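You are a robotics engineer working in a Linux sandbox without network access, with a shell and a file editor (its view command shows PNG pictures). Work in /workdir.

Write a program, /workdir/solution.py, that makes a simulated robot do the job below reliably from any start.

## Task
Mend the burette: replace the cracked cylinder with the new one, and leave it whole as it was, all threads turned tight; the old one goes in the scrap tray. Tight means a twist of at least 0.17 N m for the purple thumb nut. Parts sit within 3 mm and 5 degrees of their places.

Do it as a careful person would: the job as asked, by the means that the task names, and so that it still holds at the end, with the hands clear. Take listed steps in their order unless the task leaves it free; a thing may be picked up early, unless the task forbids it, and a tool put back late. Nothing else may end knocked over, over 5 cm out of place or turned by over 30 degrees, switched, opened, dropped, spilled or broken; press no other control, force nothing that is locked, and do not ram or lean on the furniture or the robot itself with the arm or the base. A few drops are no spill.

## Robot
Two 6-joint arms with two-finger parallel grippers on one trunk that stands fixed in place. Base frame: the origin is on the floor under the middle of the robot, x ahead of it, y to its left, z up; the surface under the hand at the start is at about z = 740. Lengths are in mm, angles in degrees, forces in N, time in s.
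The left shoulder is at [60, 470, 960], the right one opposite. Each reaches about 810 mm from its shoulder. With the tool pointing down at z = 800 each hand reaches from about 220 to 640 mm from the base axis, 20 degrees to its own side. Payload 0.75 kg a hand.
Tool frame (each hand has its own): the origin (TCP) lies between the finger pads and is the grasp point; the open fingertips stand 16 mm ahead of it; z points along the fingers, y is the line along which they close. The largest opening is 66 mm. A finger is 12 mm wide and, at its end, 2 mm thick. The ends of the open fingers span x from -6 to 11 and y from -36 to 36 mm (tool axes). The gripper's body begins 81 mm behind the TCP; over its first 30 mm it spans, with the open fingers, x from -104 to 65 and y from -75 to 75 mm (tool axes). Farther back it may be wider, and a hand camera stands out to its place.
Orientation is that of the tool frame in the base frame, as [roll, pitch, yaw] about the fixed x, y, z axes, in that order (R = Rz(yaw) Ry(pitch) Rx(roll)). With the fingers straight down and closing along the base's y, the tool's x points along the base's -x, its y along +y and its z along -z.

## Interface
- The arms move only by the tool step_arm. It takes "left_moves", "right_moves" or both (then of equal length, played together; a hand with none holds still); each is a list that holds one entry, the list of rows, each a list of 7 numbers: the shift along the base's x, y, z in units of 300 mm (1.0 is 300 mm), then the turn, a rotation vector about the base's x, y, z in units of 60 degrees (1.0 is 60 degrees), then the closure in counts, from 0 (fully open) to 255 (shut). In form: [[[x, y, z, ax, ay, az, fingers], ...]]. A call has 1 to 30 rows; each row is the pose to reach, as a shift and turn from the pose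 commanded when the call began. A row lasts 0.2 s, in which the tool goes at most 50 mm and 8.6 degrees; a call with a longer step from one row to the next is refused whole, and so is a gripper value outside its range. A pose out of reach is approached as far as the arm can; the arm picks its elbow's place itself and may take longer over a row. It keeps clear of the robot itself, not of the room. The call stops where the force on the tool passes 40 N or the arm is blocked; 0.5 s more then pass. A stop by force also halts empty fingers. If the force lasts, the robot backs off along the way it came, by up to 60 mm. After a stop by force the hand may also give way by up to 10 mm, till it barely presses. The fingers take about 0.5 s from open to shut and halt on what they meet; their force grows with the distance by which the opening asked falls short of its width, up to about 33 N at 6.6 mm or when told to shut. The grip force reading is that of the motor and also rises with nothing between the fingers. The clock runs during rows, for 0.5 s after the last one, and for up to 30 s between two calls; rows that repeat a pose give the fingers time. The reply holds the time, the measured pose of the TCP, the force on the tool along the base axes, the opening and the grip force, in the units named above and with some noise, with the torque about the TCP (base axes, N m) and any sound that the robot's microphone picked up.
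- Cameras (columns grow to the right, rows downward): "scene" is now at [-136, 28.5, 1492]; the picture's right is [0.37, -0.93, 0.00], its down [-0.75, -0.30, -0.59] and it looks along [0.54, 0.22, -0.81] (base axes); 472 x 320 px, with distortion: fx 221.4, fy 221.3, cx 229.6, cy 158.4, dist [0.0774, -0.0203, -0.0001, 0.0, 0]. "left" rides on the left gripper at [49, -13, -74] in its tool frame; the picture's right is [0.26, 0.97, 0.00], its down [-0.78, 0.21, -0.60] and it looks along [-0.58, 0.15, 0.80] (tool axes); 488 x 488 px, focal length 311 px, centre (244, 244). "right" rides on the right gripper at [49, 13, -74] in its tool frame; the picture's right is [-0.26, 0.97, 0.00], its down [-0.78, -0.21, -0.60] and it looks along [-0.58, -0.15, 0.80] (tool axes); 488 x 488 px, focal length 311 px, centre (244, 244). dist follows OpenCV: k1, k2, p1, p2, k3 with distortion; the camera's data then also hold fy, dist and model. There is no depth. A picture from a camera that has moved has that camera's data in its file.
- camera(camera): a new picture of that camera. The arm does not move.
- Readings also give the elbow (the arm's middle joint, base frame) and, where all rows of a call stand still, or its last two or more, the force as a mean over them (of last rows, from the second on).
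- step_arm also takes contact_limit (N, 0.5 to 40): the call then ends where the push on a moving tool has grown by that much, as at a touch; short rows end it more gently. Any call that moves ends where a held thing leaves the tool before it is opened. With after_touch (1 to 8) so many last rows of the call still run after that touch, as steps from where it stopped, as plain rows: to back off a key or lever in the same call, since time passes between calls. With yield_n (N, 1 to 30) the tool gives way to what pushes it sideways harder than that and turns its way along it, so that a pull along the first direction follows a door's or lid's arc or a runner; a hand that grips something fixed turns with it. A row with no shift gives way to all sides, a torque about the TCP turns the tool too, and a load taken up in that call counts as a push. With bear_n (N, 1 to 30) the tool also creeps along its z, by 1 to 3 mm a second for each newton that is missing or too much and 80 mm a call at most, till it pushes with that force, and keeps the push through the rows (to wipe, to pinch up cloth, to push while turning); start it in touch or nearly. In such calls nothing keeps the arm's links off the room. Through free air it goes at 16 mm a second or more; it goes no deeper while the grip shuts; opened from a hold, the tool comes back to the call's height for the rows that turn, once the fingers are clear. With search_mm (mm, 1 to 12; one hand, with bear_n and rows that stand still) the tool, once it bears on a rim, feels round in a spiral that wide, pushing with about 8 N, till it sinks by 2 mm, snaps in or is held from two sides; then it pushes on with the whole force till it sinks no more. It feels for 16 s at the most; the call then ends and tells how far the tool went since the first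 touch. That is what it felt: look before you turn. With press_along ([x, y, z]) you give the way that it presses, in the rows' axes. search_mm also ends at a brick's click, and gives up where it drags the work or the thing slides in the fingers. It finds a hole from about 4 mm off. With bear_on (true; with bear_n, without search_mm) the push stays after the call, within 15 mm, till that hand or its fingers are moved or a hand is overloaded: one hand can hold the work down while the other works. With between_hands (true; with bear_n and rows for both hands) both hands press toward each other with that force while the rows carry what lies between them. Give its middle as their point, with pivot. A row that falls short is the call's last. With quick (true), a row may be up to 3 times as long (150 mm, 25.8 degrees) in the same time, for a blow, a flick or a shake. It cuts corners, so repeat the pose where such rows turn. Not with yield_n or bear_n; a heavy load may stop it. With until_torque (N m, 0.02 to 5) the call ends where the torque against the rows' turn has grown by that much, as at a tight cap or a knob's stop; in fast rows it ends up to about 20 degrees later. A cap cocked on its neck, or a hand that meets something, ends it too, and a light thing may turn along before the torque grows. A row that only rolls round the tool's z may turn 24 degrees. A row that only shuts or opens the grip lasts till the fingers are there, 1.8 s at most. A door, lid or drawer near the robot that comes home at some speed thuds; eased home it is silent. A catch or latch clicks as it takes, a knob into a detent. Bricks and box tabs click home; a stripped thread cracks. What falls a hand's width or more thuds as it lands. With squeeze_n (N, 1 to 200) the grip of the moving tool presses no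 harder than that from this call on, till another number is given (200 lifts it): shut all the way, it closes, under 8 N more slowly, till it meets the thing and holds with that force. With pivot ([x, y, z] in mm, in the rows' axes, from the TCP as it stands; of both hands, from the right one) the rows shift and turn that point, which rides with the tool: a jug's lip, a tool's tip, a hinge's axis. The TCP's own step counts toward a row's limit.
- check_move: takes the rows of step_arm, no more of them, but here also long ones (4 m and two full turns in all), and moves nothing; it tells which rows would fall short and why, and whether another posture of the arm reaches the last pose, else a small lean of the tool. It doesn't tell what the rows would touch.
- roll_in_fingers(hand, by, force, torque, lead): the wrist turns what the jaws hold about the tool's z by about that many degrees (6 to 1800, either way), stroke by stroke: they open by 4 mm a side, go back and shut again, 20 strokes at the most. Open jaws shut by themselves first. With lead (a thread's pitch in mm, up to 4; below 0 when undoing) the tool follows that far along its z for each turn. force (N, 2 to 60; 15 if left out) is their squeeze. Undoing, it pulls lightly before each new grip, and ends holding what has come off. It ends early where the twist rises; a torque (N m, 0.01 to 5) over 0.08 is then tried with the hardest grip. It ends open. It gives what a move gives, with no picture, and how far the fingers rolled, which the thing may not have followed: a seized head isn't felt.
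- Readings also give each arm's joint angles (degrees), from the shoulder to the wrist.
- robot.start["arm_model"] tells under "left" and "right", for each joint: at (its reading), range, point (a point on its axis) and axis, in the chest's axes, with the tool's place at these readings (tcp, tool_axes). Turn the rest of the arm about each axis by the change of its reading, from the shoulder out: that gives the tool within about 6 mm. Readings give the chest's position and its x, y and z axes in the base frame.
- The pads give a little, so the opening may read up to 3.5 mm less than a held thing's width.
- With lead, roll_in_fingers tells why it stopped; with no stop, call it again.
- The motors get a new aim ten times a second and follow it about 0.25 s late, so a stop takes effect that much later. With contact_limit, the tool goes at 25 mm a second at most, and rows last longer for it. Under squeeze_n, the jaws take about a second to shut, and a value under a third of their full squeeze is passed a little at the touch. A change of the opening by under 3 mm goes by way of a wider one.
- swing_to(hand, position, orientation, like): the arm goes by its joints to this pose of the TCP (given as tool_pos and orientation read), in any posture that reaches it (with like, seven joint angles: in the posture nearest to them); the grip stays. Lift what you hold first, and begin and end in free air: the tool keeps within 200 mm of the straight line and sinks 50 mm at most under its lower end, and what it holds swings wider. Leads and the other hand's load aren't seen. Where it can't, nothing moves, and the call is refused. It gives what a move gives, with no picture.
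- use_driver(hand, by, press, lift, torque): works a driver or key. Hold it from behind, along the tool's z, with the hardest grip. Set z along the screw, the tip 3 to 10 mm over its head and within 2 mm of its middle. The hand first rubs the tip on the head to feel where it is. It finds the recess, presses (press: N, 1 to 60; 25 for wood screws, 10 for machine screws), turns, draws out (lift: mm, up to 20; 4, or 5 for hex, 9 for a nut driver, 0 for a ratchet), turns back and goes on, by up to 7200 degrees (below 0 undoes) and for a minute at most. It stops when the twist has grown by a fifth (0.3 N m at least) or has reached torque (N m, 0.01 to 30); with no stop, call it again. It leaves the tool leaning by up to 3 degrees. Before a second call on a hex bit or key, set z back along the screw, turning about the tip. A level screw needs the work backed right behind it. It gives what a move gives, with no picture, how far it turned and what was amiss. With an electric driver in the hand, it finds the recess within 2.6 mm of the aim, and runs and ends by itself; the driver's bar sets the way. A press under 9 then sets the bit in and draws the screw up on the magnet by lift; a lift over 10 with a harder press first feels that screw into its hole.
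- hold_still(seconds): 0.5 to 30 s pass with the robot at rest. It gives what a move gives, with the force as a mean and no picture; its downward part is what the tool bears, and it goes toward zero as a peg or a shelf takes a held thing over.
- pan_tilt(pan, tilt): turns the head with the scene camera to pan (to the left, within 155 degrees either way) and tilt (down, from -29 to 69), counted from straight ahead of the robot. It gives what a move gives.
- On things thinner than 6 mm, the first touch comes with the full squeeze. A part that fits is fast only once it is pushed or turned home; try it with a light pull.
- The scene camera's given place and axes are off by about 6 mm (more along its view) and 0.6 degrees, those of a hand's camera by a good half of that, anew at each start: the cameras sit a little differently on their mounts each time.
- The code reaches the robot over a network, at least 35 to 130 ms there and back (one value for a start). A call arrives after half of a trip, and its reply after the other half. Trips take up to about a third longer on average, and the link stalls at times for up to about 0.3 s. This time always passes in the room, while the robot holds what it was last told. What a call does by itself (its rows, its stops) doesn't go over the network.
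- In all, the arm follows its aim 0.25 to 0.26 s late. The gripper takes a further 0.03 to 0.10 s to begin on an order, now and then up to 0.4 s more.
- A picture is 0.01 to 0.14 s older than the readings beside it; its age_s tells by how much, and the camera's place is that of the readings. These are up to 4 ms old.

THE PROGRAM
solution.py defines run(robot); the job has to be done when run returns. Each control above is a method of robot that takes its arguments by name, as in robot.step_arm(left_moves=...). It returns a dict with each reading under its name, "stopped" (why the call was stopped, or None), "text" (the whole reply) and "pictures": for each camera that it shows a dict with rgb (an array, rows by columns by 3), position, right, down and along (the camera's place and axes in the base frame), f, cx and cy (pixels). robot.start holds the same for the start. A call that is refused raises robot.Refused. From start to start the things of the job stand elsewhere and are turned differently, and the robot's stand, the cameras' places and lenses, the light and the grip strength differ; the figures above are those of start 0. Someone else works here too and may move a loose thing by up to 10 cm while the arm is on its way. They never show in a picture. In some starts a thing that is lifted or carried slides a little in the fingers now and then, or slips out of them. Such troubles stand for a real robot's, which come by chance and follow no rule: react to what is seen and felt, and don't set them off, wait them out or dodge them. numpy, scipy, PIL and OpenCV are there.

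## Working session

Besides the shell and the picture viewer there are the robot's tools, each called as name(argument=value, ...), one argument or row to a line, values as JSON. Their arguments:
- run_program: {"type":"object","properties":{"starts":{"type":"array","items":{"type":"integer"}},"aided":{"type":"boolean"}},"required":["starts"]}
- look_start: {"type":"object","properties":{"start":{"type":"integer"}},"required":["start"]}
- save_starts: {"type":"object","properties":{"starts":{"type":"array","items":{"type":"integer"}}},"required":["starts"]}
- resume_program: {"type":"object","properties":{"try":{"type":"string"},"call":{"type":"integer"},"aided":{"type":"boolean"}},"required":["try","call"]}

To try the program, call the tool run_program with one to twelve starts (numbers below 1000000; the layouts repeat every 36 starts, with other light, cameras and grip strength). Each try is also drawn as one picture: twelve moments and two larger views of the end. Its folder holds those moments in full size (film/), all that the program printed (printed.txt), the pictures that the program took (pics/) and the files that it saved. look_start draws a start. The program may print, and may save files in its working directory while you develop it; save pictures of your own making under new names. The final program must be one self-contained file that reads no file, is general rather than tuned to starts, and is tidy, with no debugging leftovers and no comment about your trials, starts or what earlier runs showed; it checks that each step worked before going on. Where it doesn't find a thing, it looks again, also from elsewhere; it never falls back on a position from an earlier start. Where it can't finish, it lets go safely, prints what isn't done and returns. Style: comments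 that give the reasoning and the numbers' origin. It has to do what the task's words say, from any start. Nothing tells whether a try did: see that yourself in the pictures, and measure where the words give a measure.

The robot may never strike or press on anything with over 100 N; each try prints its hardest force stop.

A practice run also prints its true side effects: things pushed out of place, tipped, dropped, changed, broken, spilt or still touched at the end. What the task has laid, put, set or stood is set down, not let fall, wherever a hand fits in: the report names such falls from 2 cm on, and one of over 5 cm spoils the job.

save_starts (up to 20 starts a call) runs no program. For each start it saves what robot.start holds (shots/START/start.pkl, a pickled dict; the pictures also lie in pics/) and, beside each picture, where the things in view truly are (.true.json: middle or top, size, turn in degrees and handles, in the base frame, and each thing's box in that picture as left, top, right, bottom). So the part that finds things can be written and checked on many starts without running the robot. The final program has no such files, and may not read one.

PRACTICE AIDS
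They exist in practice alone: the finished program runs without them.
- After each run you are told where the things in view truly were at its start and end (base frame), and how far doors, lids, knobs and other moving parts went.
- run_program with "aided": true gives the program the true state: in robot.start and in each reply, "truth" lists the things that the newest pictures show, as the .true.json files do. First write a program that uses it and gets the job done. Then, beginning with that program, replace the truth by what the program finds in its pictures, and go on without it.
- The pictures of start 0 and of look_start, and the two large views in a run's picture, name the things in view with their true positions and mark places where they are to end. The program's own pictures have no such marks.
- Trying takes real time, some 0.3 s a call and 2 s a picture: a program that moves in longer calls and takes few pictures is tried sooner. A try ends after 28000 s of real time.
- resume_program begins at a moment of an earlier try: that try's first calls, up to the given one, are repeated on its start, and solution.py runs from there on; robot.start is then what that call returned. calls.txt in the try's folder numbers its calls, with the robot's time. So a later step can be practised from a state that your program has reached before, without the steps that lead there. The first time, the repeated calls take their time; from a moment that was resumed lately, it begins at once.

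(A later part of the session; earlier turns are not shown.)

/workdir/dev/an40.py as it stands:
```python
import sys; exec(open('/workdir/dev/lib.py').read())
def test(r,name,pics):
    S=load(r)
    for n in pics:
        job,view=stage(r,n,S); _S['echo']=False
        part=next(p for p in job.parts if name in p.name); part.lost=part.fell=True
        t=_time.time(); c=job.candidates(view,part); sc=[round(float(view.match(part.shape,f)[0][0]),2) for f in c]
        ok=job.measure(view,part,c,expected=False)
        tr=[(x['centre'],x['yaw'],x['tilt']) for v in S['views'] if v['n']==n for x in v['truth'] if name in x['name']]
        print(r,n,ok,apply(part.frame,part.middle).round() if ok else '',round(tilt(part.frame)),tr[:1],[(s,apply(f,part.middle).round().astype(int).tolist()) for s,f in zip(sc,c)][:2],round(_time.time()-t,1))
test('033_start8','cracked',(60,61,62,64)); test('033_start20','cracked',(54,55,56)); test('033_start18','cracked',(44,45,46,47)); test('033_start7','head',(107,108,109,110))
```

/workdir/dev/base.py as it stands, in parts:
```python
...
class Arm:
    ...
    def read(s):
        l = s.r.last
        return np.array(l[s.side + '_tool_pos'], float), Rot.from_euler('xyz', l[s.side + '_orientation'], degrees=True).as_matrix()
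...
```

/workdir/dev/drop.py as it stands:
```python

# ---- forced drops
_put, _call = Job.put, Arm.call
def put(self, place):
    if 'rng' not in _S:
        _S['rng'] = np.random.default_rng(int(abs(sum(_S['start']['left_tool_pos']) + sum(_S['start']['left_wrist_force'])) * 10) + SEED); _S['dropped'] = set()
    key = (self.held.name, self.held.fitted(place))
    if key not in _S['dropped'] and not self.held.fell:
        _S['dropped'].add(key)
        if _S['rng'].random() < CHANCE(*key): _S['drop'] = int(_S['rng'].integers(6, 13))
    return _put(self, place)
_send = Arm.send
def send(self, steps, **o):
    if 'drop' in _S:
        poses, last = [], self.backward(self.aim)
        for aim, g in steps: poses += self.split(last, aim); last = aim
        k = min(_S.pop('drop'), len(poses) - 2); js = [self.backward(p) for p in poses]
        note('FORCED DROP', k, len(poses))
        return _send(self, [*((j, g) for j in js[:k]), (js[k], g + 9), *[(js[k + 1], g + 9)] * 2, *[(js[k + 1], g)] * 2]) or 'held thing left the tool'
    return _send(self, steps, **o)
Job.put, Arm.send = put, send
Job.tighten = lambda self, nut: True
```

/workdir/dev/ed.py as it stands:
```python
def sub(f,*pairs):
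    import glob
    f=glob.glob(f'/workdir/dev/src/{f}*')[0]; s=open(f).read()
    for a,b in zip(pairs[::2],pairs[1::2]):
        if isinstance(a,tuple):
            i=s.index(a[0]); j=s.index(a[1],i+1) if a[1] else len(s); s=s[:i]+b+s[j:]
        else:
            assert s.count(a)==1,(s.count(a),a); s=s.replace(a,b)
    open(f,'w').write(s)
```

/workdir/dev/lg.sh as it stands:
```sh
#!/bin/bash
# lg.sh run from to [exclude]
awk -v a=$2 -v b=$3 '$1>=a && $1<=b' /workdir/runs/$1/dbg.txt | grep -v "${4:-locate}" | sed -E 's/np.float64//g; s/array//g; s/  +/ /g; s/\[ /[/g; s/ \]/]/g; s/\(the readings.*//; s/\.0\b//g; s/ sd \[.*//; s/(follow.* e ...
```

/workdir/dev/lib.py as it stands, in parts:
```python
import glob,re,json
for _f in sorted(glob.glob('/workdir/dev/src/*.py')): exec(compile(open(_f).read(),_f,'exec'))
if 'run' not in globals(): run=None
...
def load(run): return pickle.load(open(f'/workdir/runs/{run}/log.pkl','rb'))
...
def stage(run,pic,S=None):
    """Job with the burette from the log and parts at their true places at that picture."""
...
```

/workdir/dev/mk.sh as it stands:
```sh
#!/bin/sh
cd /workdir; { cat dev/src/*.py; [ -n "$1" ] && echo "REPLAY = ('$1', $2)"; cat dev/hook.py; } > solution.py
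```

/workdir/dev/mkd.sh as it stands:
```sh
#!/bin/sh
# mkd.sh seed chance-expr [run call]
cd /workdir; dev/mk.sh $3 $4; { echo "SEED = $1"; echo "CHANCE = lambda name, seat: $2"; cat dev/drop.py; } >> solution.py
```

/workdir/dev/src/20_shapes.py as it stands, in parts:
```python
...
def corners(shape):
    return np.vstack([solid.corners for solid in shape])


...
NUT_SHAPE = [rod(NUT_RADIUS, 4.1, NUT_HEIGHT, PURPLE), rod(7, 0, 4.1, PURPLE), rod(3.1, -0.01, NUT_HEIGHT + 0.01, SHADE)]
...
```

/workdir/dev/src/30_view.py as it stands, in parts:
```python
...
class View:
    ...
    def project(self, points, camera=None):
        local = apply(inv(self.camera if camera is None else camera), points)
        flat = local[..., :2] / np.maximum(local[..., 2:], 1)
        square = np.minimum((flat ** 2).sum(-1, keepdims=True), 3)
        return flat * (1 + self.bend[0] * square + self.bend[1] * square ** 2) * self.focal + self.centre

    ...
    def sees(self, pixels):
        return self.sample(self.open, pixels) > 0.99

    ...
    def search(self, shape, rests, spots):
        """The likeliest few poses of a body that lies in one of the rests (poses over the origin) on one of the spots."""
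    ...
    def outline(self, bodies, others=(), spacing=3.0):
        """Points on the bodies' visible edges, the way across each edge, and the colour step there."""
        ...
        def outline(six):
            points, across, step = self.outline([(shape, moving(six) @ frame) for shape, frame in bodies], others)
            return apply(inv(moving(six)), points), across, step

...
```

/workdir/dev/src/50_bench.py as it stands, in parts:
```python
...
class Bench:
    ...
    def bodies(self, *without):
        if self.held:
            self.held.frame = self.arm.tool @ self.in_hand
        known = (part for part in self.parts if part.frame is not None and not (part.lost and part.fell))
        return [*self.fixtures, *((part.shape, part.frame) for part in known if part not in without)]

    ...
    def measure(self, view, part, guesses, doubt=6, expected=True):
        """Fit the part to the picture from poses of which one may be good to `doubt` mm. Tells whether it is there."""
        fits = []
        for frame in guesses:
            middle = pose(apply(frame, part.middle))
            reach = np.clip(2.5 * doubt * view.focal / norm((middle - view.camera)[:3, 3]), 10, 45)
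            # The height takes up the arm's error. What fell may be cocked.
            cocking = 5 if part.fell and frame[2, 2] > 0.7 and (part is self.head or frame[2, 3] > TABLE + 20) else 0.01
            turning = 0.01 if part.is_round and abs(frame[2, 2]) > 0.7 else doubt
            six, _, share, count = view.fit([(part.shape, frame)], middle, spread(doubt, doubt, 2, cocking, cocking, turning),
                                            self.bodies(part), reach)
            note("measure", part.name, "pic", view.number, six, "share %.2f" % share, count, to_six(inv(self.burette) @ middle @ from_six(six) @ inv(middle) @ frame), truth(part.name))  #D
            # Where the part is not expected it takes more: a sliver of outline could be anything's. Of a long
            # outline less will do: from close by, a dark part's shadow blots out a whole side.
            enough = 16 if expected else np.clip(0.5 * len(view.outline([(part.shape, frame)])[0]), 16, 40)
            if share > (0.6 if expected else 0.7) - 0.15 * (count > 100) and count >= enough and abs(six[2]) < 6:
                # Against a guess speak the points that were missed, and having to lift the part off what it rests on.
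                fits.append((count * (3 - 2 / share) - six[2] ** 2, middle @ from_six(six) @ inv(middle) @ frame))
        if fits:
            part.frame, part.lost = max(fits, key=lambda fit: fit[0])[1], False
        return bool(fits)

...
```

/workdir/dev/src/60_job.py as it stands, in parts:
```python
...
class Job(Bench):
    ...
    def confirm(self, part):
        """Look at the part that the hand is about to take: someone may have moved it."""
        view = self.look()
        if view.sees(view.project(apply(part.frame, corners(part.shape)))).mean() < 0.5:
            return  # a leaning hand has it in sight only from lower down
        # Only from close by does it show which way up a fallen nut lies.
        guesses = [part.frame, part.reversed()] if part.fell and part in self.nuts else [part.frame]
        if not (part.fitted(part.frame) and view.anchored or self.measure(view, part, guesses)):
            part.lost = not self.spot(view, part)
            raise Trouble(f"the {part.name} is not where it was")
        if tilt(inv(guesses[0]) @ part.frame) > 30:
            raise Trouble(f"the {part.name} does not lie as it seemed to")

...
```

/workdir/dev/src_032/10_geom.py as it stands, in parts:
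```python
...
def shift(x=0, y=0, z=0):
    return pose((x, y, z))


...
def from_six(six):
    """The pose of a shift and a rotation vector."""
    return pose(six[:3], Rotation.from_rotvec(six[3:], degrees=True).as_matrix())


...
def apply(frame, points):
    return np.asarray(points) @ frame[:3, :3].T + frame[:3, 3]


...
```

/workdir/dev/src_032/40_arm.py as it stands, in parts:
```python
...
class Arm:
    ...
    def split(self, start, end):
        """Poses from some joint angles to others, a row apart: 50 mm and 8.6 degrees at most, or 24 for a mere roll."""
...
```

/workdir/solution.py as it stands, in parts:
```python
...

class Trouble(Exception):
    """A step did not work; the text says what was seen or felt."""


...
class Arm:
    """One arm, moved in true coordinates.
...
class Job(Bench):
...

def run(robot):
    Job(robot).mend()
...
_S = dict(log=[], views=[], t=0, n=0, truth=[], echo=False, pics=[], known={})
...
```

resume_program(
  try="034_start7",
  call=248,
  aided=true,
)

```text
start 7: the program ran to its end; ended at 613 s after 89 calls; force stops 0; side effects: none; picture: runs/036_start7/film.png
truly, at the start (base frame, mm): new cylinder middle [605.0, -57.0, 770.0], turned 4.0 degrees; valve head middle [450.0, 120.0, 841.0], turned -90.0 degrees; purple thumb nut middle [450.0, 164.0, 850.0], turned -90.0 degrees; purple thumb nut middle [450.0, 76.0, 850.0], turned -90.0 degrees; cracked cylinder middle [450.0, 120.0, 798.0], turned -90.0 degrees; scrap top [383.0, -19.0, 744.0], turned 158.0 degrees; scrap tray middle [383.0, -19.0, 754.0], turned 158.0 degrees
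truly, at the end (base frame, mm): new cylinder middle [450.0, 120.0, 798.0], turned -91.0 degrees; valve head middle [450.0, 121.0, 841.0], turned -90.0 degrees; purple thumb nut middle [450.0, 164.0, 856.0], turned -180.0 degrees; purple thumb nut middle [450.0, 76.0, 856.0], turned 107.0 degrees; cracked cylinder middle [384.0, -20.0, 774.0], turned -67.0 degrees; scrap top [383.0, -19.0, 744.0], turned 158.0 degrees; folded purple works t-shirt middle [457.0, 605.0, 769.0], turned -89.0 degrees; folded purple works t-shirt middle [452.0, 607.0, 749.0], turned -91.0 degrees
Trying again: the new cylinder is not where it was.
Trying again: the right arm was stopped: held thing left the tool.
Trying again: the left arm was stopped: held thing left the tool.
The burette is mended.
```

```bash
cd /workdir; cat > dev/graft.py <<'E'
# graft.py run call : replay with the run's own program, then carry on with the present classes
import sys,glob,re
run,call=sys.argv[1],int(sys.argv[2])
old=open(f'/workdir/runs/{run}/solution.py').read(); new=''.join(open(f).read() for f in sorted(glob.glob('/workdir/dev/src/*.py')))
new=new[:new.index('def run(robot)')].replace('class Trouble(Exception):','class _T(Exception):')
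s=re.sub(r'^REPLAY = .*$','',old,flags=re.M)+f'''
REPLAY = ({run!r}, {call})
NEW = {new!r}
_oc = Arm.call
def _graft(self, *a, **k):
    r = _oc(self, *a, **k)
    if len(_S['log']) == {call}:
        olds = {{n: globals()[n] for n in ('Solid', 'View', 'Arm', 'Part', 'Bench', 'Job')}}; keep = {{k: v for k, v in globals().items() if k.isupper()}}
        exec(NEW, globals()); globals().update(keep)
        for n, c in olds.items():
            for k, v in vars(globals()[n]).items():
                if not k.startswith('__'): setattr(c, k, v)
            globals()[n] = c
        Job.tighten = lambda self, nut: True
    return r
Arm.call = _graft
'''
open('/workdir/solution.py','w').write(s)
E
python3 dev/graft.py 034_start12 258; dev/lg.sh 034_start12 256 260 locate 100
```

```text
257 503s follow left [515.5 172.3 862.0] err [0.1 -0.2 1.3] F [3.8, -2, -0.5] gap 46.3 
258 503s measure new cylinder pic 86 [0.0 -0.0 0.5 0. 0. 0.] share 0.7 140 [0.0 -0.0 28.5 -0. 0. -75
259 507s follow left [484.6 173.9 840.5] err [0.7 0.2 1.3] F [-4.2, 3.4, -1.9] gap 46.3 
260 507s measure new cylinder pic 87 [-0.6 -0.2 0.6 -0. 0. 0.] share 0.8 175 [-0.6 -0.2 28.6 -0. 0. 
260 507s ink 149 0.14
260 507s scale pic 87 None -179.8 []
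```

resume_program(
  try="034_start12",
  call=258,
  aided=true,
)

```text
start 12: the program ran to its end; ended at 539 s after 3 calls; force stops 0; side effects: none; picture: runs/037_start12/film.png
truly, at the start (base frame, mm): new cylinder middle [558.0, 13.0, 770.0], turned 91.0 degrees; valve head middle [500.0, 170.0, 841.0], turned -90.0 degrees; purple thumb nut middle [500.0, 214.0, 850.0], turned -90.0 degrees; purple thumb nut middle [500.0, 126.0, 850.0], turned -90.0 degrees; cracked cylinder middle [500.0, 170.0, 798.0], turned -90.0 degrees; scrap top [400.0, -10.0, 744.0], turned -90.0 degrees; scrap tray middle [400.0, -10.0, 754.0], turned -90.0 degrees
truly, at the end (base frame, mm): 
Trying again: the left arm was stopped: held thing left the tool.
Trying again: the left arm was stopped: held thing left the tool.
Trying again: the left arm was stopped: held thing left the tool.
Trying again: the new cylinder is upside down.
CRASH AttributeError: 'Job' object has no attribute 'margins'. Did you mean: 'margin'?
```

```bash
cd /workdir; cat >> solution.py <<'E'
def _m(self):
    if '_mm' not in vars(self):
        m = np.zeros((130, 220), np.float32)
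        for x, y, _, v in self.bare: i, j = int((x - 150) / 5), int((y + 500) / 5); m[max(i - 1, 0):i + 2, max(j - 1, 0):j + 2] = v
        self._mm = m
    return self._mm
Job.margins = property(_m)
E
```

```text
(no output)
```

resume_program(
  try="034_start12",
  call=258,
  aided=true,
)

```text
start 12: the program ran to its end; ended at 888 s after 208 calls; force stops 0; side effects: none; picture: runs/038_start12/film.png
truly, at the start (base frame, mm): new cylinder middle [558.0, 13.0, 770.0], turned 91.0 degrees; valve head middle [500.0, 170.0, 841.0], turned -90.0 degrees; purple thumb nut middle [500.0, 214.0, 850.0], turned -90.0 degrees; purple thumb nut middle [500.0, 126.0, 850.0], turned -90.0 degrees; cracked cylinder middle [500.0, 170.0, 798.0], turned -90.0 degrees; scrap top [400.0, -10.0, 744.0], turned -90.0 degrees; scrap tray middle [400.0, -10.0, 754.0], turned -90.0 degrees
truly, at the end (base frame, mm): new cylinder middle [501.0, 170.0, 798.0], turned -91.0 degrees; valve head middle [501.0, 169.0, 841.0], turned -90.0 degrees; purple thumb nut middle [500.0, 214.0, 856.0], turned -166.0 degrees; purple thumb nut middle [500.0, 126.0, 856.0], turned 165.0 degrees; cracked cylinder middle [401.0, -12.0, 774.0], turned -74.0 degrees; scrap top [400.0, -10.0, 744.0], turned -90.0 degrees; folded purple works t-shirt middle [507.0, 655.0, 769.0], turned -89.0 degrees; folded purple works t-shirt middle [502.0, 657.0, 749.0], turned -91.0 degrees
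Trying again: the left arm was stopped: held thing left the tool.
Trying again: the left arm was stopped: held thing left the tool.
Trying again: the left arm was stopped: held thing left the tool.
Trying again: the new cylinder is upside down.
The burette is mended.
```

```bash
cd /workdir; dev/mkd.sh 3 "0.6 if 'cyl' in name else 0.6 if 'head' in name else 0.2"
```

```text
(no output)
```

run_program(
  starts=[0,1,3,4,6,9,11,13,15,19,24,30],
  aided=true,
)

```text
start 0: the program ran to its end; ended at 434 s after 178 calls; force stops 0; side effects: pb nut1 on the floor; picture: runs/039_start0/film.png
truly, at the start (base frame, mm): new cylinder middle [361.0, 49.0, 770.0], turned -40.0 degrees; valve head middle [450.0, 170.0, 841.0], turned -90.0 degrees; purple thumb nut middle [450.0, 214.0, 850.0], turned -90.0 degrees; purple thumb nut middle [450.0, 126.0, 850.0], turned -90.0 degrees; cracked cylinder middle [450.0, 170.0, 798.0], turned -90.0 degrees; scrap top [570.0, 68.0, 744.0], turned 89.0 degrees; scrap tray middle [570.0, 68.0, 754.0], turned 89.0 degrees
truly, at the end (base frame, mm): new cylinder middle [361.0, 49.0, 770.0], turned -40.0 degrees; valve head middle [450.0, 170.0, 842.0], turned -89.0 degrees; purple thumb nut middle [450.0, 214.0, 850.0], turned -90.0 degrees; cracked cylinder middle [450.0, 170.0, 798.0], turned -90.0 degrees; scrap top [570.0, 68.0, 744.0], turned 89.0 degrees; folded purple works t-shirt middle [457.0, 655.0, 769.0], turned -89.0 degrees; folded purple works t-shirt middle [452.0, 657.0, 749.0], turned -91.0 degrees
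Trying again: the left arm was stopped: held thing left the tool.
Trying again: the right thumb nut is nowhere to be seen.
Trying again: the right thumb nut is nowhere to be seen.
Trying again: the right thumb nut is nowhere to be seen.
Giving up: the right thumb nut is nowhere to be seen.
Not done: take off the right thumb nut; take off the left thumb nut; take off the valve head; set the cracked cylinder down in the scrap tray; fit the new cylinder; turn its scale to the front; put the valve head back; put the left thumb nut back and tighten it; put the right thumb nut back and tighten it.

start 1: the program ran to its end; ended at 948 s after 486 calls; force stops 0; side effects: none; picture: runs/039_start1/film.png
truly, at the start (base frame, mm): new cylinder middle [362.0, -96.0, 770.0], turned -20.0 degrees; valve head middle [450.0, 20.0, 841.0], turned -90.0 degrees; purple thumb nut middle [450.0, 64.0, 850.0], turned -90.0 degrees; purple thumb nut middle [450.0, -24.0, 850.0], turned -90.0 degrees; cracked cylinder middle [450.0, 20.0, 798.0], turned -90.0 degrees; scrap top [530.0, -177.0, 744.0], turned 166.0 degrees; scrap tray middle [530.0, -177.0, 754.0], turned 166.0 degrees
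truly, at the end (base frame, mm): new cylinder middle [450.0, 20.0, 798.0], turned -88.0 degrees; valve head middle [451.0, 20.0, 841.0], turned -90.0 degrees; purple thumb nut middle [450.0, -24.0, 856.0], turned -90.0 degrees; cracked cylinder middle [531.0, -176.0, 774.0], turned -134.0 degrees; scrap top [530.0, -177.0, 744.0], turned 166.0 degrees; folded purple works t-shirt middle [457.0, 505.0, 769.0], turned -89.0 degrees; folded purple works t-shirt middle [452.0, 507.0, 749.0], turned -91.0 degrees; scrap tray middle [530.0, -177.0, 754.0], turned 166.0 degrees
Trying again: the right arm was stopped: held thing left the tool.
Trying again: the left arm was stopped: held thing left the tool.
Trying again: the left thumb nut is nowhere to be seen.
Trying again: the left thumb nut is nowhere to be seen.
Trying again: the left thumb nut is nowhere to be seen.
Going on with the rest: the left thumb nut is nowhere to be seen.
Trying again: the right arm was stopped: held thing left the tool.
Not done: put the left thumb nut back and tighten it.

start 3: the program ran to its end; ended at 654 s after 362 calls; force stops 0; side effects: none; picture: runs/039_start3/film.png
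truly, at the start (base frame, mm): new cylinder middle [375.0, 179.0, 770.0], turned 80.0 degrees; valve head middle [450.0, 120.0, 841.0], turned -90.0 degrees; purple thumb nut middle [450.0, 164.0, 850.0], turned -90.0 degrees; purple thumb nut middle [450.0, 76.0, 850.0], turned -90.0 degrees; cracked cylinder middle [450.0, 120.0, 798.0], turned -90.0 degrees; scrap top [389.0, -32.0, 744.0], turned -129.0 degrees; scrap tray middle [389.0, -32.0, 754.0], turned -129.0 degrees; burette leaflet middle [719.0, 79.0, 873.0], turned -99.0 degrees
truly, at the end (base frame, mm): new cylinder middle [450.0, 120.0, 798.0], turned -90.0 degrees; valve head middle [450.0, 119.0, 841.0], turned -90.0 degrees; purple thumb nut middle [455.0, 278.0, 752.0], turned 0.0 degrees; purple thumb nut middle [450.0, 76.0, 856.0], turned -63.0 degrees; cracked cylinder middle [390.0, -34.0, 774.0], turned -52.0 degrees; scrap top [389.0, -32.0, 744.0], turned -129.0 degrees; folded purple works t-shirt middle [457.0, 605.0, 769.0], turned -89.0 degrees; folded purple works t-shirt middle [452.0, 607.0, 749.0], turned -91.0 degrees
Trying again: the left arm was stopped: held thing left the tool.
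Trying again: the left arm was stopped: held thing left the tool.
Trying again: the left thumb nut does not lie as it seemed to.
Trying again: the left thumb nut does not lie as it seemed to.
Trying again: the left thumb nut does not lie as it seemed to.
Going on with the rest: the left thumb nut does not lie as it seemed to.
Trying again: the right thumb nut is not where it was.
Trying again: the left arm was stopped: held thing left the tool.
Not done: put the left thumb nut back and tighten it.

start 4: the program ran to its end; ended at 637 s after 362 calls; force stops 0; side effects: none; picture: runs/039_start4/film.png
truly, at the start (base frame, mm): new cylinder middle [345.0, 105.0, 770.0], turned -72.0 degrees; valve head middle [450.0, 20.0, 841.0], turned -90.0 degrees; purple thumb nut middle [450.0, 64.0, 850.0], turned -90.0 degrees; purple thumb nut middle [450.0, -24.0, 850.0], turned -90.0 degrees; cracked cylinder middle [450.0, 20.0, 798.0], turned -90.0 degrees; scrap top [391.0, -125.0, 744.0], turned 136.0 degrees; scrap tray middle [391.0, -125.0, 754.0], turned 136.0 degrees; burette leaflet middle [662.0, 5.0, 873.0], turned -96.0 degrees
truly, at the end (base frame, mm): new cylinder middle [450.0, 20.0, 798.0], turned -89.0 degrees; valve head middle [450.0, 19.0, 841.0], turned -90.0 degrees; purple thumb nut middle [450.0, 64.0, 856.0], turned -180.0 degrees; purple thumb nut middle [450.0, -24.0, 856.0], turned 52.0 degrees; cracked cylinder middle [392.0, -123.0, 774.0], turned -119.0 degrees; scrap top [391.0, -125.0, 744.0], turned 137.0 degrees; folded purple works t-shirt middle [457.0, 505.0, 769.0], turned -89.0 degrees; folded purple works t-shirt middle [452.0, 507.0, 749.0], turned -91.0 degrees; scrap tray middle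 [391.0, -125.0, 754.0], turned 137.0 degrees
Trying again: the right arm was stopped: held thing left the tool.
Trying again: the right arm was stopped: held thing left the tool.
The burette is mended.

start 6: the program ran to its end; ended at 624 s after 341 calls; force stops 0; side effects: none; picture: runs/039_start6/film.png
truly, at the start (base frame, mm): new cylinder middle [580.0, 91.0, 770.0], turned -65.0 degrees; valve head middle [450.0, 170.0, 841.0], turned -90.0 degrees; purple thumb nut middle [450.0, 214.0, 850.0], turned -90.0 degrees; purple thumb nut middle [450.0, 126.0, 850.0], turned -90.0 degrees; cracked cylinder middle [450.0, 170.0, 798.0], turned -90.0 degrees; scrap top [392.0, 25.0, 744.0], turned 60.0 degrees; scrap tray middle [392.0, 25.0, 754.0], turned 60.0 degrees
truly, at the end (base frame, mm): new cylinder middle [451.0, 170.0, 798.0], turned -90.0 degrees; valve head middle [450.0, 170.0, 841.0], turned -90.0 degrees; purple thumb nut middle [450.0, 214.0, 856.0], turned -171.0 degrees; purple thumb nut middle [450.0, 126.0, 856.0], turned 179.0 degrees; cracked cylinder middle [396.0, 22.0, 774.0], turned -137.0 degrees; scrap top [396.0, 22.0, 744.0], turned 57.0 degrees; folded purple works t-shirt middle [457.0, 655.0, 769.0], turned -89.0 degrees; folded purple works t-shirt middle [452.0, 657.0, 749.0], turned -91.0 degrees
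Trying again: the left arm was stopped: held thing left the tool.
Trying again: the left arm was stopped: held thing left the tool.
The burette is mended.

start 9: the program ran to its end; ended at 611 s after 361 calls; force stops 0; side effects: none; picture: runs/039_start9/film.png
truly, at the start (base frame, mm): new cylinder middle [557.0, -146.0, 770.0], turned 6.0 degrees; valve head middle [450.0, -80.0, 841.0], turned -90.0 degrees; purple thumb nut middle [450.0, -36.0, 850.0], turned -90.0 degrees; purple thumb nut middle [450.0, -124.0, 850.0], turned -90.0 degrees; cracked cylinder middle [450.0, -80.0, 798.0], turned -90.0 degrees; scrap top [350.0, -260.0, 744.0], turned -90.0 degrees; scrap tray middle [350.0, -260.0, 754.0], turned -90.0 degrees
truly, at the end (base frame, mm): new cylinder middle [450.0, -80.0, 798.0], turned -91.0 degrees; valve head middle [450.0, -80.0, 841.0], turned -90.0 degrees; purple thumb nut middle [450.0, -36.0, 856.0], turned -169.0 degrees; purple thumb nut middle [450.0, -124.0, 856.0], turned -168.0 degrees; cracked cylinder middle [352.0, -258.0, 774.0], turned -121.0 degrees; scrap top [351.0, -260.0, 744.0], turned -90.0 degrees; folded purple works t-shirt middle [457.0, 405.0, 769.0], turned -89.0 degrees; scrap tray middle [351.0, -260.0, 754.0], turned -90.0 degrees; folded purple works t-shirt middle [452.0, 407.0, 749.0], turned -91.0 degrees
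Trying again: the right arm was stopped: held thing left the tool.
Trying again: the right arm was stopped: held thing left the tool.
Trying again: the right arm was stopped: stopped in row 11 (right hand): the held thing left the tool; the commanded pose is now the measured one.
Trying again: the right arm was stopped: held thing left the tool.
The burette is mended.

start 11: the program ran to its end; ended at 646 s after 377 calls; force stops 0; side effects: none; picture: runs/039_start11/film.png
truly, at the start (base frame, mm): new cylinder middle [597.0, 154.0, 770.0], turned 170.0 degrees; valve head middle [500.0, 120.0, 841.0], turned -90.0 degrees; purple thumb nut middle [500.0, 164.0, 850.0], turned -90.0 degrees; purple thumb nut middle [500.0, 76.0, 850.0], turned -90.0 degrees; cracked cylinder middle [500.0, 120.0, 798.0], turned -90.0 degrees; scrap top [596.0, -113.0, 744.0], turned 84.0 degrees; scrap tray middle [596.0, -113.0, 754.0], turned 84.0 degrees
truly, at the end (base frame, mm): new cylinder middle [500.0, 120.0, 798.0], turned -89.0 degrees; valve head middle [501.0, 120.0, 841.0], turned -90.0 degrees; purple thumb nut middle [500.0, 164.0, 856.0], turned 180.0 degrees; purple thumb nut middle [500.0, 76.0, 856.0], turned 131.0 degrees; cracked cylinder middle [595.0, -114.0, 774.0], turned 26.0 degrees; scrap top [596.0, -113.0, 744.0], turned 84.0 degrees; folded purple works t-shirt middle [507.0, 605.0, 769.0], turned -89.0 degrees; folded purple works t-shirt middle [502.0, 607.0, 749.0], turned -91.0 degrees
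Trying again: the left arm was stopped: held thing left the tool.
Trying again: the left arm was stopped: held thing left the tool.
The burette is mended.

start 13: the program ran to its end; ended at 530 s after 309 calls; force stops 0; side effects: none; picture: runs/039_start13/film.png
truly, at the start (base frame, mm): new cylinder middle [435.0, 292.0, 770.0], turned 89.0 degrees; valve head middle [450.0, 170.0, 841.0], turned -90.0 degrees; purple thumb nut middle [450.0, 214.0, 850.0], turned -90.0 degrees; purple thumb nut middle [450.0, 126.0, 850.0], turned -90.0 degrees; cracked cylinder middle [450.0, 170.0, 798.0], turned -90.0 degrees; scrap top [350.0, -10.0, 744.0], turned -90.0 degrees; scrap tray middle [350.0, -10.0, 754.0], turned -90.0 degrees; folded purple works t-shirt middle [457.0, 655.0, 769.0], turned -89.0 degrees
truly, at the end (base frame, mm): new cylinder middle [450.0, 170.0, 798.0], turned -88.0 degrees; valve head middle [450.0, 169.0, 841.0], turned -90.0 degrees; purple thumb nut middle [450.0, 214.0, 856.0], turned -172.0 degrees; purple thumb nut middle [450.0, 126.0, 856.0], turned -165.0 degrees; cracked cylinder middle [350.0, -11.0, 774.0], turned -61.0 degrees; scrap top [350.0, -10.0, 744.0], turned -90.0 degrees; folded purple works t-shirt middle [457.0, 655.0, 769.0], turned -89.0 degrees; folded purple works t-shirt middle [452.0, 657.0, 749.0], turned -91.0 degrees
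Trying again: the left arm was stopped: held thing left the tool.
Trying again: the left arm was stopped: held thing left the tool.
Trying again: the left arm was stopped: held thing left the tool.
Trying again: the valve head is not where it was.
The burette is mended.

start 15: the program ran to its end; ended at 511 s after 302 calls; force stops 0; side effects: none; picture: runs/039_start15/film.png
truly, at the start (base frame, mm): new cylinder middle [536.0, -98.0, 770.0], turned -139.0 degrees; valve head middle [450.0, 70.0, 841.0], turned -90.0 degrees; purple thumb nut middle [450.0, 114.0, 850.0], turned -90.0 degrees; purple thumb nut middle [450.0, 26.0, 850.0], turned -90.0 degrees; cracked cylinder middle [450.0, 70.0, 798.0], turned -90.0 degrees; scrap top [377.0, -55.0, 744.0], turned -43.0 degrees; scrap tray middle [377.0, -55.0, 754.0], turned -43.0 degrees
truly, at the end (base frame, mm): new cylinder middle [451.0, 70.0, 798.0], turned -89.0 degrees; valve head middle [450.0, 69.0, 841.0], turned -90.0 degrees; purple thumb nut middle [450.0, 114.0, 856.0], turned -179.0 degrees; purple thumb nut middle [450.0, 26.0, 856.0], turned -121.0 degrees; cracked cylinder middle [378.0, -57.0, 774.0], turned -58.0 degrees; scrap top [377.0, -55.0, 744.0], turned -43.0 degrees; folded purple works t-shirt middle [457.0, 555.0, 769.0], turned -89.0 degrees; folded purple works t-shirt middle [452.0, 557.0, 749.0], turned -91.0 degrees
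Trying again: the left arm was stopped: held thing left the tool.
Trying again: the right arm was stopped: held thing left the tool.
Trying again: the left arm was stopped: held thing left the tool.
The burette is mended.

start 19: the program ran to its end; ended at 824 s after 480 calls; force stops 0; side effects: none; picture: runs/039_start19/film.png
truly, at the start (base frame, mm): new cylinder middle [478.0, -234.0, 770.0], turned 153.0 degrees; valve head middle [450.0, 20.0, 841.0], turned -90.0 degrees; purple thumb nut middle [450.0, 64.0, 850.0], turned -90.0 degrees; purple thumb nut middle [450.0, -24.0, 850.0], turned -90.0 degrees; cracked cylinder middle [450.0, 20.0, 798.0], turned -90.0 degrees; scrap top [480.0, -134.0, 744.0], turned 71.0 degrees; scrap tray middle [480.0, -134.0, 754.0], turned 71.0 degrees
truly, at the end (base frame, mm): new cylinder middle [450.0, 19.0, 798.0], turned -90.0 degrees; valve head middle [451.0, 19.0, 841.0], turned -90.0 degrees; purple thumb nut middle [450.0, 64.0, 856.0], turned -179.0 degrees; purple thumb nut middle [450.0, -24.0, 856.0], turned -154.0 degrees; cracked cylinder middle [481.0, -133.0, 774.0], turned -124.0 degrees; scrap top [480.0, -134.0, 744.0], turned 71.0 degrees; folded purple works t-shirt middle [457.0, 505.0, 769.0], turned -89.0 degrees; folded purple works t-shirt middle [452.0, 507.0, 749.0], turned -91.0 degrees; scrap tray middle [480.0, -134.0, 754.0], turned 71.0 degrees
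Trying again: the left arm was stopped: held thing left the tool.
Trying again: the right arm was stopped: held thing left the tool.
Trying again: the new cylinder is upside down.
The burette is mended.

start 24: the program ran to its end; ended at 550 s after 225 calls; force stops 0; side effects: none; picture: runs/039_start24/film.png
truly, at the start (base frame, mm): new cylinder middle [453.0, -116.0, 770.0], turned 58.0 degrees; valve head middle [450.0, 120.0, 841.0], turned -90.0 degrees; purple thumb nut middle [450.0, 164.0, 850.0], turned -90.0 degrees; purple thumb nut middle [450.0, 76.0, 850.0], turned -90.0 degrees; cracked cylinder middle [450.0, 120.0, 798.0], turned -90.0 degrees; scrap top [350.0, -60.0, 744.0], turned -90.0 degrees; scrap tray middle [350.0, -60.0, 754.0], turned -90.0 degrees; folded purple works t-shirt middle [457.0, 605.0, 769.0], turned -89.0 degrees; folded purple works t-shirt middle [452.0, 607.0, 749.0], turned -91.0 degrees; burette leaflet middle [724.0, 90.0, 873.0], turned -82.0 degrees
truly, at the end (base frame, mm): new cylinder middle [309.0, 23.0, 755.0], turned 114.0 degrees; valve head middle [426.0, 322.0, 753.0], turned -105.0 degrees; purple thumb nut middle [311.0, 161.0, 747.0], turned 130.0 degrees; purple thumb nut middle [312.0, 72.0, 747.0], turned 135.0 degrees; cracked cylinder middle [350.0, -64.0, 774.0], turned -59.0 degrees; scrap top [349.0, -64.0, 744.0], turned -88.0 degrees; folded purple works t-shirt middle [457.0, 605.0, 769.0], turned -89.0 degrees; folded purple works t-shirt middle [452.0, 607.0, 749.0], turned -91.0 degrees; scrap tray middle [349.0, -64.0, 754.0], turned -88.0 degrees
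Trying again: the left arm was stopped: held thing left the tool.
Trying again: the right arm was stopped: held thing left the tool.
Trying again: the new cylinder is not where it was.
Trying again: the new cylinder is not where it was.
Trying again: the new cylinder is not where it was.
Giving up: the new cylinder is not where it was.
Not done: fit the new cylinder; turn its scale to the front; put the valve head back; put the left thumb nut back and tighten it; put the right thumb nut back and tighten it.

start 30: the program ran to its end; ended at 528 s after 293 calls; force stops 0; side effects: none; picture: runs/039_start30/film.png
truly, at the start (base frame, mm): new cylinder middle [354.0, 121.0, 770.0], turned -40.0 degrees; valve head middle [450.0, 170.0, 841.0], turned -90.0 degrees; purple thumb nut middle [450.0, 214.0, 850.0], turned -90.0 degrees; purple thumb nut middle [450.0, 126.0, 850.0], turned -90.0 degrees; cracked cylinder middle [450.0, 170.0, 798.0], turned -90.0 degrees; scrap top [350.0, -10.0, 744.0], turned -90.0 degrees; scrap tray middle [350.0, -10.0, 754.0], turned -90.0 degrees
truly, at the end (base frame, mm): new cylinder middle [450.0, 169.0, 798.0], turned -89.0 degrees; valve head middle [450.0, 170.0, 841.0], turned -90.0 degrees; purple thumb nut middle [450.0, 214.0, 856.0], turned -164.0 degrees; purple thumb nut middle [450.0, 126.0, 856.0], turned 116.0 degrees; cracked cylinder middle [351.0, -12.0, 774.0], turned -59.0 degrees; scrap top [350.0, -11.0, 744.0], turned -90.0 degrees; folded purple works t-shirt middle [457.0, 655.0, 769.0], turned -89.0 degrees; folded purple works t-shirt middle [452.0, 657.0, 749.0], turned -91.0 degrees
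Trying again: the left arm was stopped: held thing left the tool.
Trying again: the left arm was stopped: held thing left the tool.
The burette is mended.
```

```bash
cd /workdir; n=$(grep -m1 "does not lie" runs/039_start3/dbg.txt | cut -d' ' -f1); dev/lg.sh 039_start3 $((n-2)) $((n+7)) "follow\|locate\|route" 180 | head -14; echo; n=$(grep -m1 "cylinder is not where" runs/039_start24/dbg.txt | cut -d' ' -f1); dev/lg.sh 039_start24 $((n-5)) $((n+40)) "follow\|locate\|search\|share 0.[0-3]" 170 | uniq | head -30
```

```text
235 442s measure left thumb nut pic 74 [-2.4 1.1 0.6 -0. -0. -0.] share 0.9 65 [137.4 223.8 15.3 178.2 24.7 0.] [([590, 342, 747], -39, 180), ([313, 63, 747], 136, 0)]
235 442s measure left thumb nut pic 74 [-2.4 1.1 -2.6 -0. -0. -0.] share 0.9 68 [137.4 223.8 -2.9 0. -0. -164.2] [([590, 342, 747], -39, 180), ([313, 63, 747], 136, 0)]
235 442s TROUBLE the left thumb nut does not lie as it seemed to
240 453s measure left thumb nut pic 75 [2.0 0.5 -0.0 0. 0. 0.] share 0.8 72 [139.4 224.4 -2.9 -0. -0. 45.7] [([590, 342, 747], -39, 180), ([313, 63, 747], 136, 0)]
240 453s measure left thumb nut pic 75 [2.1 0.6 3.5 0. -0. 0.] share 0.8 75 [139.4 224.5 15.6 -70.0 165.8 -0.] [([590, 342, 747], -39, 180), ([313, 63, 747], 136, 0)]
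242 456s measure left thumb nut pic 76 [0.1 0. 0.0 0. 0. -0.] share 0.8 102 [139.5 224.4 -2.9 0. 0. 45.7] [([590, 342, 747], -39, 180), ([313, 63, 747], 136, 0)]
242 456s measure left thumb nut pic 76 [0.1 0.0 3.9 0. -0. -0.] share 0.9 134 [139.5 224.4 16.0 -70.0 165.8 0.] [([590, 342, 747], -39, 180), ([313, 63, 747], 136, 0)]
242 456s TROUBLE the left thumb nut does not lie as it seemed to

198 376s measure new cylinder pic 64 [-6.6 8.2 0.1 -1.1 -2.4 0.] share 0.4 22 [-5.3 7.5 45.1 -1.1 -2.4 -0.] [([309, 23, 755], 114, 90)]
198 376s measure new cylinder pic 64 [-0.9 1.4 -0.0 0. -0. -0.7] share 0.5 34 [-168.7 -110.5 14.9 -23.0 87.8 23.0] [([309, 23, 755], 114, 90)]
198 376s measure new cylinder pic 64 [-0.1 -0.5 0.2 0. -0. -6.2] share 1.0 59 [-114.4 -85.6 15.2 114.1 24.1 -114.1] [([309, 23, 755], 114, 90)]
198 376s measure new cylinder pic 64 [-1.2 1.9 0.4 -0. 0. 2.5] share 0.6 37 [-171.5 -104.4 15.4 -13.8 89.2 13.8] [([309, 23, 755], 114, 90)]
198 376s measure new cylinder pic 64 [-0.9 1.2 0.4 -0. 0. 3.3] share 0.6 39 [-114.1 -86.5 15.4 117.3 19.0 -117.3] [([309, 23, 755], 114, 90)]
198 376s measure new cylinder pic 64 [0.3 -1.6 0.3 0. -0. -2.0] share 0.4 32 [-163.2 -119.3 15.3 -33.6 85.3 33.6] [([309, 23, 755], 114, 90)]
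198 376s route new cylinder [(inf, None, None, ([294.79, 240.0])), (inf, None, None, ([294.79, 285.0])), ((87.9), 'left', 90, ([270. , 240.0])), ((64.2), 'left', 90, ([27
202 413s measure new cylinder pic 65 [-0.1 0.6 -0.0 -0. 0. 0.0] share 1.0 15 [-114.5 -85.0 15.2 114.0 24.1 -114.0] [([309, 23, 755], 114, 90)]
202 413s measure new cylinder pic 65 [0.9 -2.7 0.0 0. -0. -3.1] share 1.0 15 [-167.4 -113.5 15.0 -21.1 88.1 21.1] [([309, 23, 755], 114, 90)]
202 413s measure new cylinder pic 65 [0.9 -2.6 0.0 0. -0. -3.2] share 1.0 15 [-114.0 -86.3 15.0 112.2 26.8 -112.2] [([309, 23, 755], 114, 90)]
202 413s measure new cylinder pic 65 [-9.2 0.9 0.1 0. 0. 5.0] share 0.6 14 [-123.7 -313.8 15.1 -61.9 73.6 61.9] [([309, 23, 755], 114, 90)]
202 413s measure new cylinder pic 65 [-9.1 0.8 0.0 -0. 0. 3.5] share 0.6 14 [-112.5 -255.0 15.0 77.5 63.5 -77.5] [([309, 23, 755], 114, 90)]
202 413s measure new cylinder pic 65 [-2.0 4.1 -0.0 -0. 0. 4.5] share 1.0 15 [-172. -103.2 14.9 -15.4 89.0 15.4] [([309, 23, 755], 114, 90)]
202 413s measure new cylinder pic 65 [-1.9 3.8 -0.0 -0. 0. 4.7] share 1.0 15 [-115.4 -83.1 14.9 116.4 20.4 -116.4] [([309, 23, 755], 114, 90)]
202 413s TROUBLE the new cylinder is not where it was
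206 422s measure new cylinder pic 66 [-0.2 -4.1 -0. -0.4 0.0 0.] share 0.6 4 [-0.2 -4.3 36.5 -0.4 0.0 0.] [([309, 23, 755], 114, 90)]
206 422s measure new cylinder pic 66 [-2.5 -4.0 -0.2 -0.1 0.6 0.] share 0.8 6 [-2.9 -4.1 44.7 -0.1 0.6 0.] [([309, 23, 755], 114, 90)]
206 422s measure new cylinder pic 66 [-1.4 -3.3 -0.1 -1.3 0.4 0.] share 0.6 2 [-1.6 -4.0 53.3 -1.3 0.4 0.] [([309, 23, 755], 114, 90)]
206 422s measure new cylinder pic 66 [1.8 -1.7 0.1 0. -0. 0.5] share 0.6 44 [-165.6 -114.3 15.1 -23.9 87.6 23.9] [([309, 23, 755], 114, 90)]
206 422s measure new cylinder pic 66 [1.8 -1.6 0.3 0. -0. 0.5] share 0.6 44 [-114.0 -83.5 15.3 109.9 30.1 -109.9] [([309, 23, 755], 114, 90)]
206 422s measure new cylinder pic 66 [0.0 0.4 0.1 -0. 0. 8.0] share 0.9 58 [-169.2 -108.6 15.1 -18.1 88.6 18.1] [([309, 23, 755], 114, 90)]
206 422s measure new cylinder pic 66 [0.0 0.4 0.2 -0. 0. 8.0] share 0.9 56 [-114.1 -84.9 15.2 114.5 23.5 -114.5] [([309, 23, 755], 114, 90)]
206 422s route new cylinder [(inf, None, None, ([294.79, 240.0])), (inf, None, None, ([294.79, 285.0])), ((75.9), 'left', 90, ([270. , 240.0])), ((54.9), 'left', 90, ([27
209 458s measure new cylinder pic 67 [-0.5 -0.0 -0. 0. -0. 0.2] share 1.0 15 [-114.6 -85. 15.1 114.4 23.6 -114.4] [([309, 23, 755], 114, 90)]
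209 458s measure new cylinder pic 67 [0.8 -2.5 0.0 0. -0. -3.7] share 1.0 15 [-167.7 -113.1 15.0 -20.6 88.2 20.6] [([309, 23, 755], 114, 90)]
209 458s measure new cylinder pic 67 [0.9 -2.8 0.0 0. -0. -3.4] share 1.0 15 [-113.9 -86.6 15.0 112.4 26.6 -112.4] [([309, 23, 755], 114, 90)]
209 458s measure new cylinder pic 67 [-1.8 3.6 -0.0 0. -0. 5.1] share 1.0 15 [-171.7 -103.9 14.9 -15.8 88.9 15.8] [([309, 23, 755], 114, 90)]
209 458s measure new cylinder pic 67 [-1.9 3.8 -0.0 0. -0. 5.0] share 1.0 15 [-115.5 -83.1 14.9 116.3 20.6 -116.3] [([309, 23, 755], 114, 90)]
209 458s measure new cylinder pic 67 [-7.0 -6.4 0.3 0. -0. -3.7] share 1.0 15 [-167.6 -113.0 15.3 -20.6 88.2 20.6] [([309, 23, 755], 114, 90)]
209 458s measure new cylinder pic 67 [-6.9 -6.7 0.3 0. -0. -3.4] share 1.0 15 [-113.8 -86.5 15.3 112.4 26.6 -112.4] [([309, 23, 755], 114, 90)]
```

```bash
cd /workdir; dev/lg.sh 039_start3 243 300 "follow\|locate\|route\|search\|inhand\|share 0.[0-4]" 200 | sed -E 's/, \(\[313.*//' | uniq | grep -v "right thumb" | head -32
```

```text
248 466s mount left [-0.0 -0.0 0.0 0. 0.0 0.0] 0.8 [45.7 -13.5 -71.4]
256 480s measure left thumb nut pic 82 [-0.1 -1.5 -2.3 -0. -0. -0.] share 0.9 67 [139.3 222.8 13.7 -178.2 -24.7 -0.] [([590, 342, 747], -39, 180)
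256 480s measure left thumb nut pic 82 [-0.2 -1.5 -5.3 -0. -0. -0.] share 0.9 69 [139.3 222.9 -4.2 0. 0. -164.2] [([590, 342, 747], -39, 180)
258 483s measure left thumb nut pic 83 [0.0 0.1 -0.7 0. -0. 0.] share 0.9 75 [139.4 223. 12.9 -178.2 -24.7 -0.] [([590, 342, 747], -39, 180)
258 483s measure left thumb nut pic 83 [-0.0 0.1 -4.6 -0. -0. 0.] share 0.8 73 [139.3 223.0 -5.8 0. 0. -164.2] [([590, 342, 747], -39, 180)
263 489s measure left thumb nut pic 84 [0.2 -0.4 -0.1 0. -0. -0.] share 0.9 91 [139.6 222.6 12.8 -178.2 -24.7 -0.] [([590, 342, 747], -39, 180)
263 489s measure left thumb nut pic 84 [0.2 -0.4 -4.2 -0. 0. -0.] share 0.8 86 [139.6 222.6 -6.2 0. 0. -164.2] [([590, 342, 747], -39, 180)
266 494s put left thumb nut 7.7 [435.1 279.4 754.9]
277 514s measure left thumb nut pic 88 [0.5 0.0 -0.1 -0. 0. 7.2] share 0.8 20 [6.0 165.8 12.3 74.4 65.8 -74.4] [([455, 278, 752], 0, 90)
277 514s measure left thumb nut pic 88 [1.0 0.7 -0.3 -0. 0. -0.4] share 1.0 22 [5.3 166.6 12.1 69.0 69.4 -69.0] [([455, 278, 752], 0, 90)
277 514s measure left thumb nut pic 88 [0.8 -1.3 -0.1 0. 0. -4.4] share 0.6 18 [7.1 149.5 12.3 -77.5 63.5 77.5] [([455, 278, 752], 0, 90)
277 514s measure left thumb nut pic 88 [1.1 -0.5 0.1 -0. 0. 0.4] share 0.5 14 [3.1 150.4 12.6 -59.0 75.2 59.0] [([455, 278, 752], 0, 90)
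277 514s measure left thumb nut pic 88 [0.7 1.5 -0.1 -0. -0. -4.7] share 0.7 20 [3.3 167.2 12.3 61.1 74.1 -61.1] [([455, 278, 752], 0, 90)
280 526s measure left thumb nut pic 89 [-0.4 0.1 0.4 0. -0. 0.0] share 0.7 73 [4.9 166.7 12.6 69.0 69.4 -69.0] [([455, 278, 752], 0, 90)
280 526s measure left thumb nut pic 89 [-0.3 -0.0 -0.1 0. -0. -0.1] share 0.6 57 [5.0 147.4 12. -69.1 -69.3 -69.1] [([455, 278, 752], 0, 90)
282 528s measure left thumb nut pic 90 [0.0 0.2 0.6 0. 0. -0.2] share 0.7 93 [4.9 166.9 13.2 69.2 69.3 -69.2] [([455, 278, 752], 0, 90)
282 528s measure left thumb nut pic 90 [0.0 0.2 0.5 0. 0. -0.2] share 0.7 79 [5.0 147.8 13.1 -69.1 -69.3 -69.1] [([455, 278, 752], 0, 90)
282 528s TROUBLE the left thumb nut does not lie as it seemed to
286 534s measure left thumb nut pic 91 [-0.0 0.5 0.3 0. 0. 0.0] share 0.8 73 [4.9 148.4 13.4 -69.1 -69.3 -69.1] [([455, 278, 752], 0, 90)
286 534s measure left thumb nut pic 91 [-0.0 0.6 0.3 -0. 0. 0.1] share 0.7 75 [4.8 167.5 13.5 69.0 69.4 -69.0] [([455, 278, 752], 0, 90)
288 536s measure left thumb nut pic 92 [-0.1 0.3 0.3 0. 0. 0.3] share 0.8 109 [4.9 148.7 13.8 -68.9 -69.5 -68.9] [([455, 278, 752], 0, 90)
288 536s measure left thumb nut pic 92 [-0.0 0.2 0.3 0. 0. 0.3] share 0.8 121 [4.7 167.7 13.8 68.9 69.5 -68.9] [([455, 278, 752], 0, 90)
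290 538s measure left thumb nut pic 93 [-0.0 -0.2 0.1 0. -0. 0.0] share 0.9 121 [4.8 148.5 13.9 -68.8 -69.5 -68.8] [([455, 278, 752], 0, 90)
290 538s measure left thumb nut pic 93 [-0.0 -0.2 0.2 0. -0. 0.3] share 0.9 139 [4.6 167.5 14.0 68.6 69.7 -68.6] [([455, 278, 752], 0, 90)
290 538s TROUBLE the left thumb nut does not lie as it seemed to
```

```bash
cd /workdir; cat > /tmp/e.py <<'E'
exec(open('/workdir/dev/ed.py').read())
sub('50', ('''                # Against a guess''','''        if fits:'''),'''                # Against a guess speak the points that were missed, and having to lift the part off what it rests on;
                # a later one must be better by a tenth.
                fits.append((count * share ** 3 * (0.9 if fits else 1) - six[2] ** 2, middle @ from_six(six) @ inv(middle) @ frame))
''')
sub('60', '''        if view.sees(view.project(apply(part.frame, corners(part.shape)))).mean() < 0.5:
''','''        outline = view.outline([(part.shape, part.frame)], self.bodies(part))[0]
        if view.sees(view.project(apply(part.frame, corners(part.shape)))).mean() < 0.5 or view.sees(view.project(outline)).sum() < 24:
''')
E
python3 /tmp/e.py; python3 dev/an40.py | cut -c1-80; cat > /tmp/f.py <<'E'
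exec(open('/workdir/dev/lib.py').read())
job,view=stage('039_start24',65); print(view.sees(view.project(np.zeros((0,3)))))
print(view.outline([(NUT_SHAPE,shift(5000,0,700))],job.bodies())[0].shape, view.outline([(NUT_SHAPE,shift(400,0,3000))],job.bodies())[0].shape)
S=load('039_start1'); t=open('/workdir/runs/039_start1/dbg.txt').read(); c=int(re.findall(r'^(\d+) \S+ FORCED',t,re.M)[1])
for i in range(c-1,c+8): print(i,[(x['centre'],x['tilt']) for x in S['log'][i][2].get('truth',[]) if 'nut' in x['name'] or 'leaf' in x['name']])
E
python3 /tmp/f.py
```

```text
033_start8 60 True [401. -17. 773.] 0 [([421.0, -16.0, 774.0], -47.0, 0)] [(0.64
033_start8 61 True [401. -17. 773.] 0 [([421.0, -16.0, 774.0], -47.0, 0)] [(0.46
033_start8 62 True [402. -16. 775.] 0 [([421.0, -16.0, 774.0], -47.0, 0)] [(0.62
033_start8 64 True [401. -16. 774.] 0 [([421.0, -16.0, 774.0], -47.0, 0)] [(0.53
033_start20 54 True [377. -49. 771.] 0 [([371.0, -42.0, 774.0], -64.0, 0)] [(0.3
033_start20 55 True [376. -48. 772.] 0 [([371.0, -42.0, 774.0], -64.0, 0)] [(0.3
033_start20 56 True [376. -48. 774.] 0 [([371.0, -42.0, 774.0], -64.0, 0)] [(0.5
033_start18 44 True [460. 119. 783.] 90 [([467.0, 117.0, 783.0], 15.0, 89)] [(0.
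033_start18 45 False  0 [([467.0, 117.0, 783.0], 15.0, 89)] [(0.25, [520, -158, 
033_start18 46 True [461. 119. 783.] 90 [([467.0, 117.0, 783.0], 15.0, 89)] [(0.
033_start18 47 False  90 [([467.0, 117.0, 783.0], 15.0, 89)] [(0.21, [472, 122, 
033_start7 107 True [488. 220. 761.] 15 [([474.0, 231.0, 768.0], -64.0, 16)] [(0
033_start7 108 False  0 [([474.0, 231.0, 768.0], -64.0, 16)] [(0.21, [512, 218, 
033_start7 109 True [487. 220. 763.] 16 [([474.0, 231.0, 768.0], -64.0, 16)] [(0
033_start7 110 False  0 [([474.0, 231.0, 768.0], -64.0, 16)] [] 6.0
[]
(0, 3) (0, 3)
298 [([310.0, 65.0, 748.0], 0), ([311.0, -21.0, 747.0], 0)]
299 [([255.0, 250.0, 753.0], 90), ([311.0, -21.0, 747.0], 0), ([774.0, -17.0, 873.0], 0)]
300 [([206.0, 44.0, 58.0], 85), ([311.0, -21.0, 747.0], 0), ([774.0, -17.0, 873.0], 0)]
301 [([207.0, 44.0, 58.0], 90), ([311.0, -21.0, 747.0], 0), ([774.0, -17.0, 873.0], 0)]
302 [([207.0, 44.0, 58.0], 90), ([311.0, -21.0, 747.0], 0), ([774.0, -17.0, 873.0], 0)]
303 [([207.0, 44.0, 58.0], 90), ([311.0, -21.0, 747.0], 0), ([774.0, -17.0, 873.0], 0)]
304 [([207.0, 44.0, 58.0], 90), ([311.0, -21.0, 747.0], 0), ([774.0, -17.0, 873.0], 0)]
305 [([207.0, 44.0, 58.0], 90), ([311.0, -21.0, 747.0], 0), ([774.0, -17.0, 873.0], 0)]
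306 [([207.0, 44.0, 58.0], 90), ([311.0, -21.0, 747.0], 0), ([774.0, -17.0, 873.0], 0)]
```

```bash
cd /workdir; cat > /tmp/g.py <<'E'
import glob,re
for f in sorted(glob.glob('/workdir/runs/0[23]?_*/dbg.txt')):
    L=open(f).read().splitlines()
    for i,l in enumerate(L):
        if 'REPLY' in l and 'left the tool' in l:
            prev=next((re.search(r'(route|put|inhand|pull) ?(.*?)( \[| \d| pic)',x) for x in L[i::-1] if re.search(r's (route|put|inhand|pull) ',x)),None)
            print(f.split('/')[-2],l.split()[0],prev and prev[1],prev and prev[2],open(f.replace('dbg','printed')).read().strip().splitlines()[-1][:40] if open(f.replace('dbg','printed')).read().strip() else '')
E
python3 /tmp/g.py
```

```text
021_start9 147 route cracked cylinder CRASH <run_path>.Trouble: the cracked cy
026_start2013 127 route valve head The burette is mended.
027_start3609 230 put valve head The burette is mended.
027_start3611 238 put valve head The burette is mended.
027_start3616 56 put right thumb nut Giving up: the right thumb nut is not be
027_start3616 75 put right thumb nut Giving up: the right thumb nut is not be
027_start3616 96 put right thumb nut Giving up: the right thumb nut is not be
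027_start3629 147 put new cylinder Giving up: no grip on the new cylinder i
029_start4014 112 route valve head The burette is mended.
030_start4021 133 route valve head The burette is mended.
030_start4024 230 put valve head The burette is mended.
030_start4030 301 put valve head The burette is mended.
031_start4010 118 route valve head Giving up: the cracked cylinder is not w
031_start5001 149 put cracked cylinder The burette is mended.
031_start5005 190 put new cylinder The burette is mended.
031_start5005 234 put new cylinder The burette is mended.
031_start5008 165 put cracked cylinder The burette is mended.
032_start5020 246 put valve head The burette is mended.
033_start8 167 route cracked cylinder Giving up: the cracked cylinder is nowhe
039_start9 224 inhand new cylinder The burette is mended.
```

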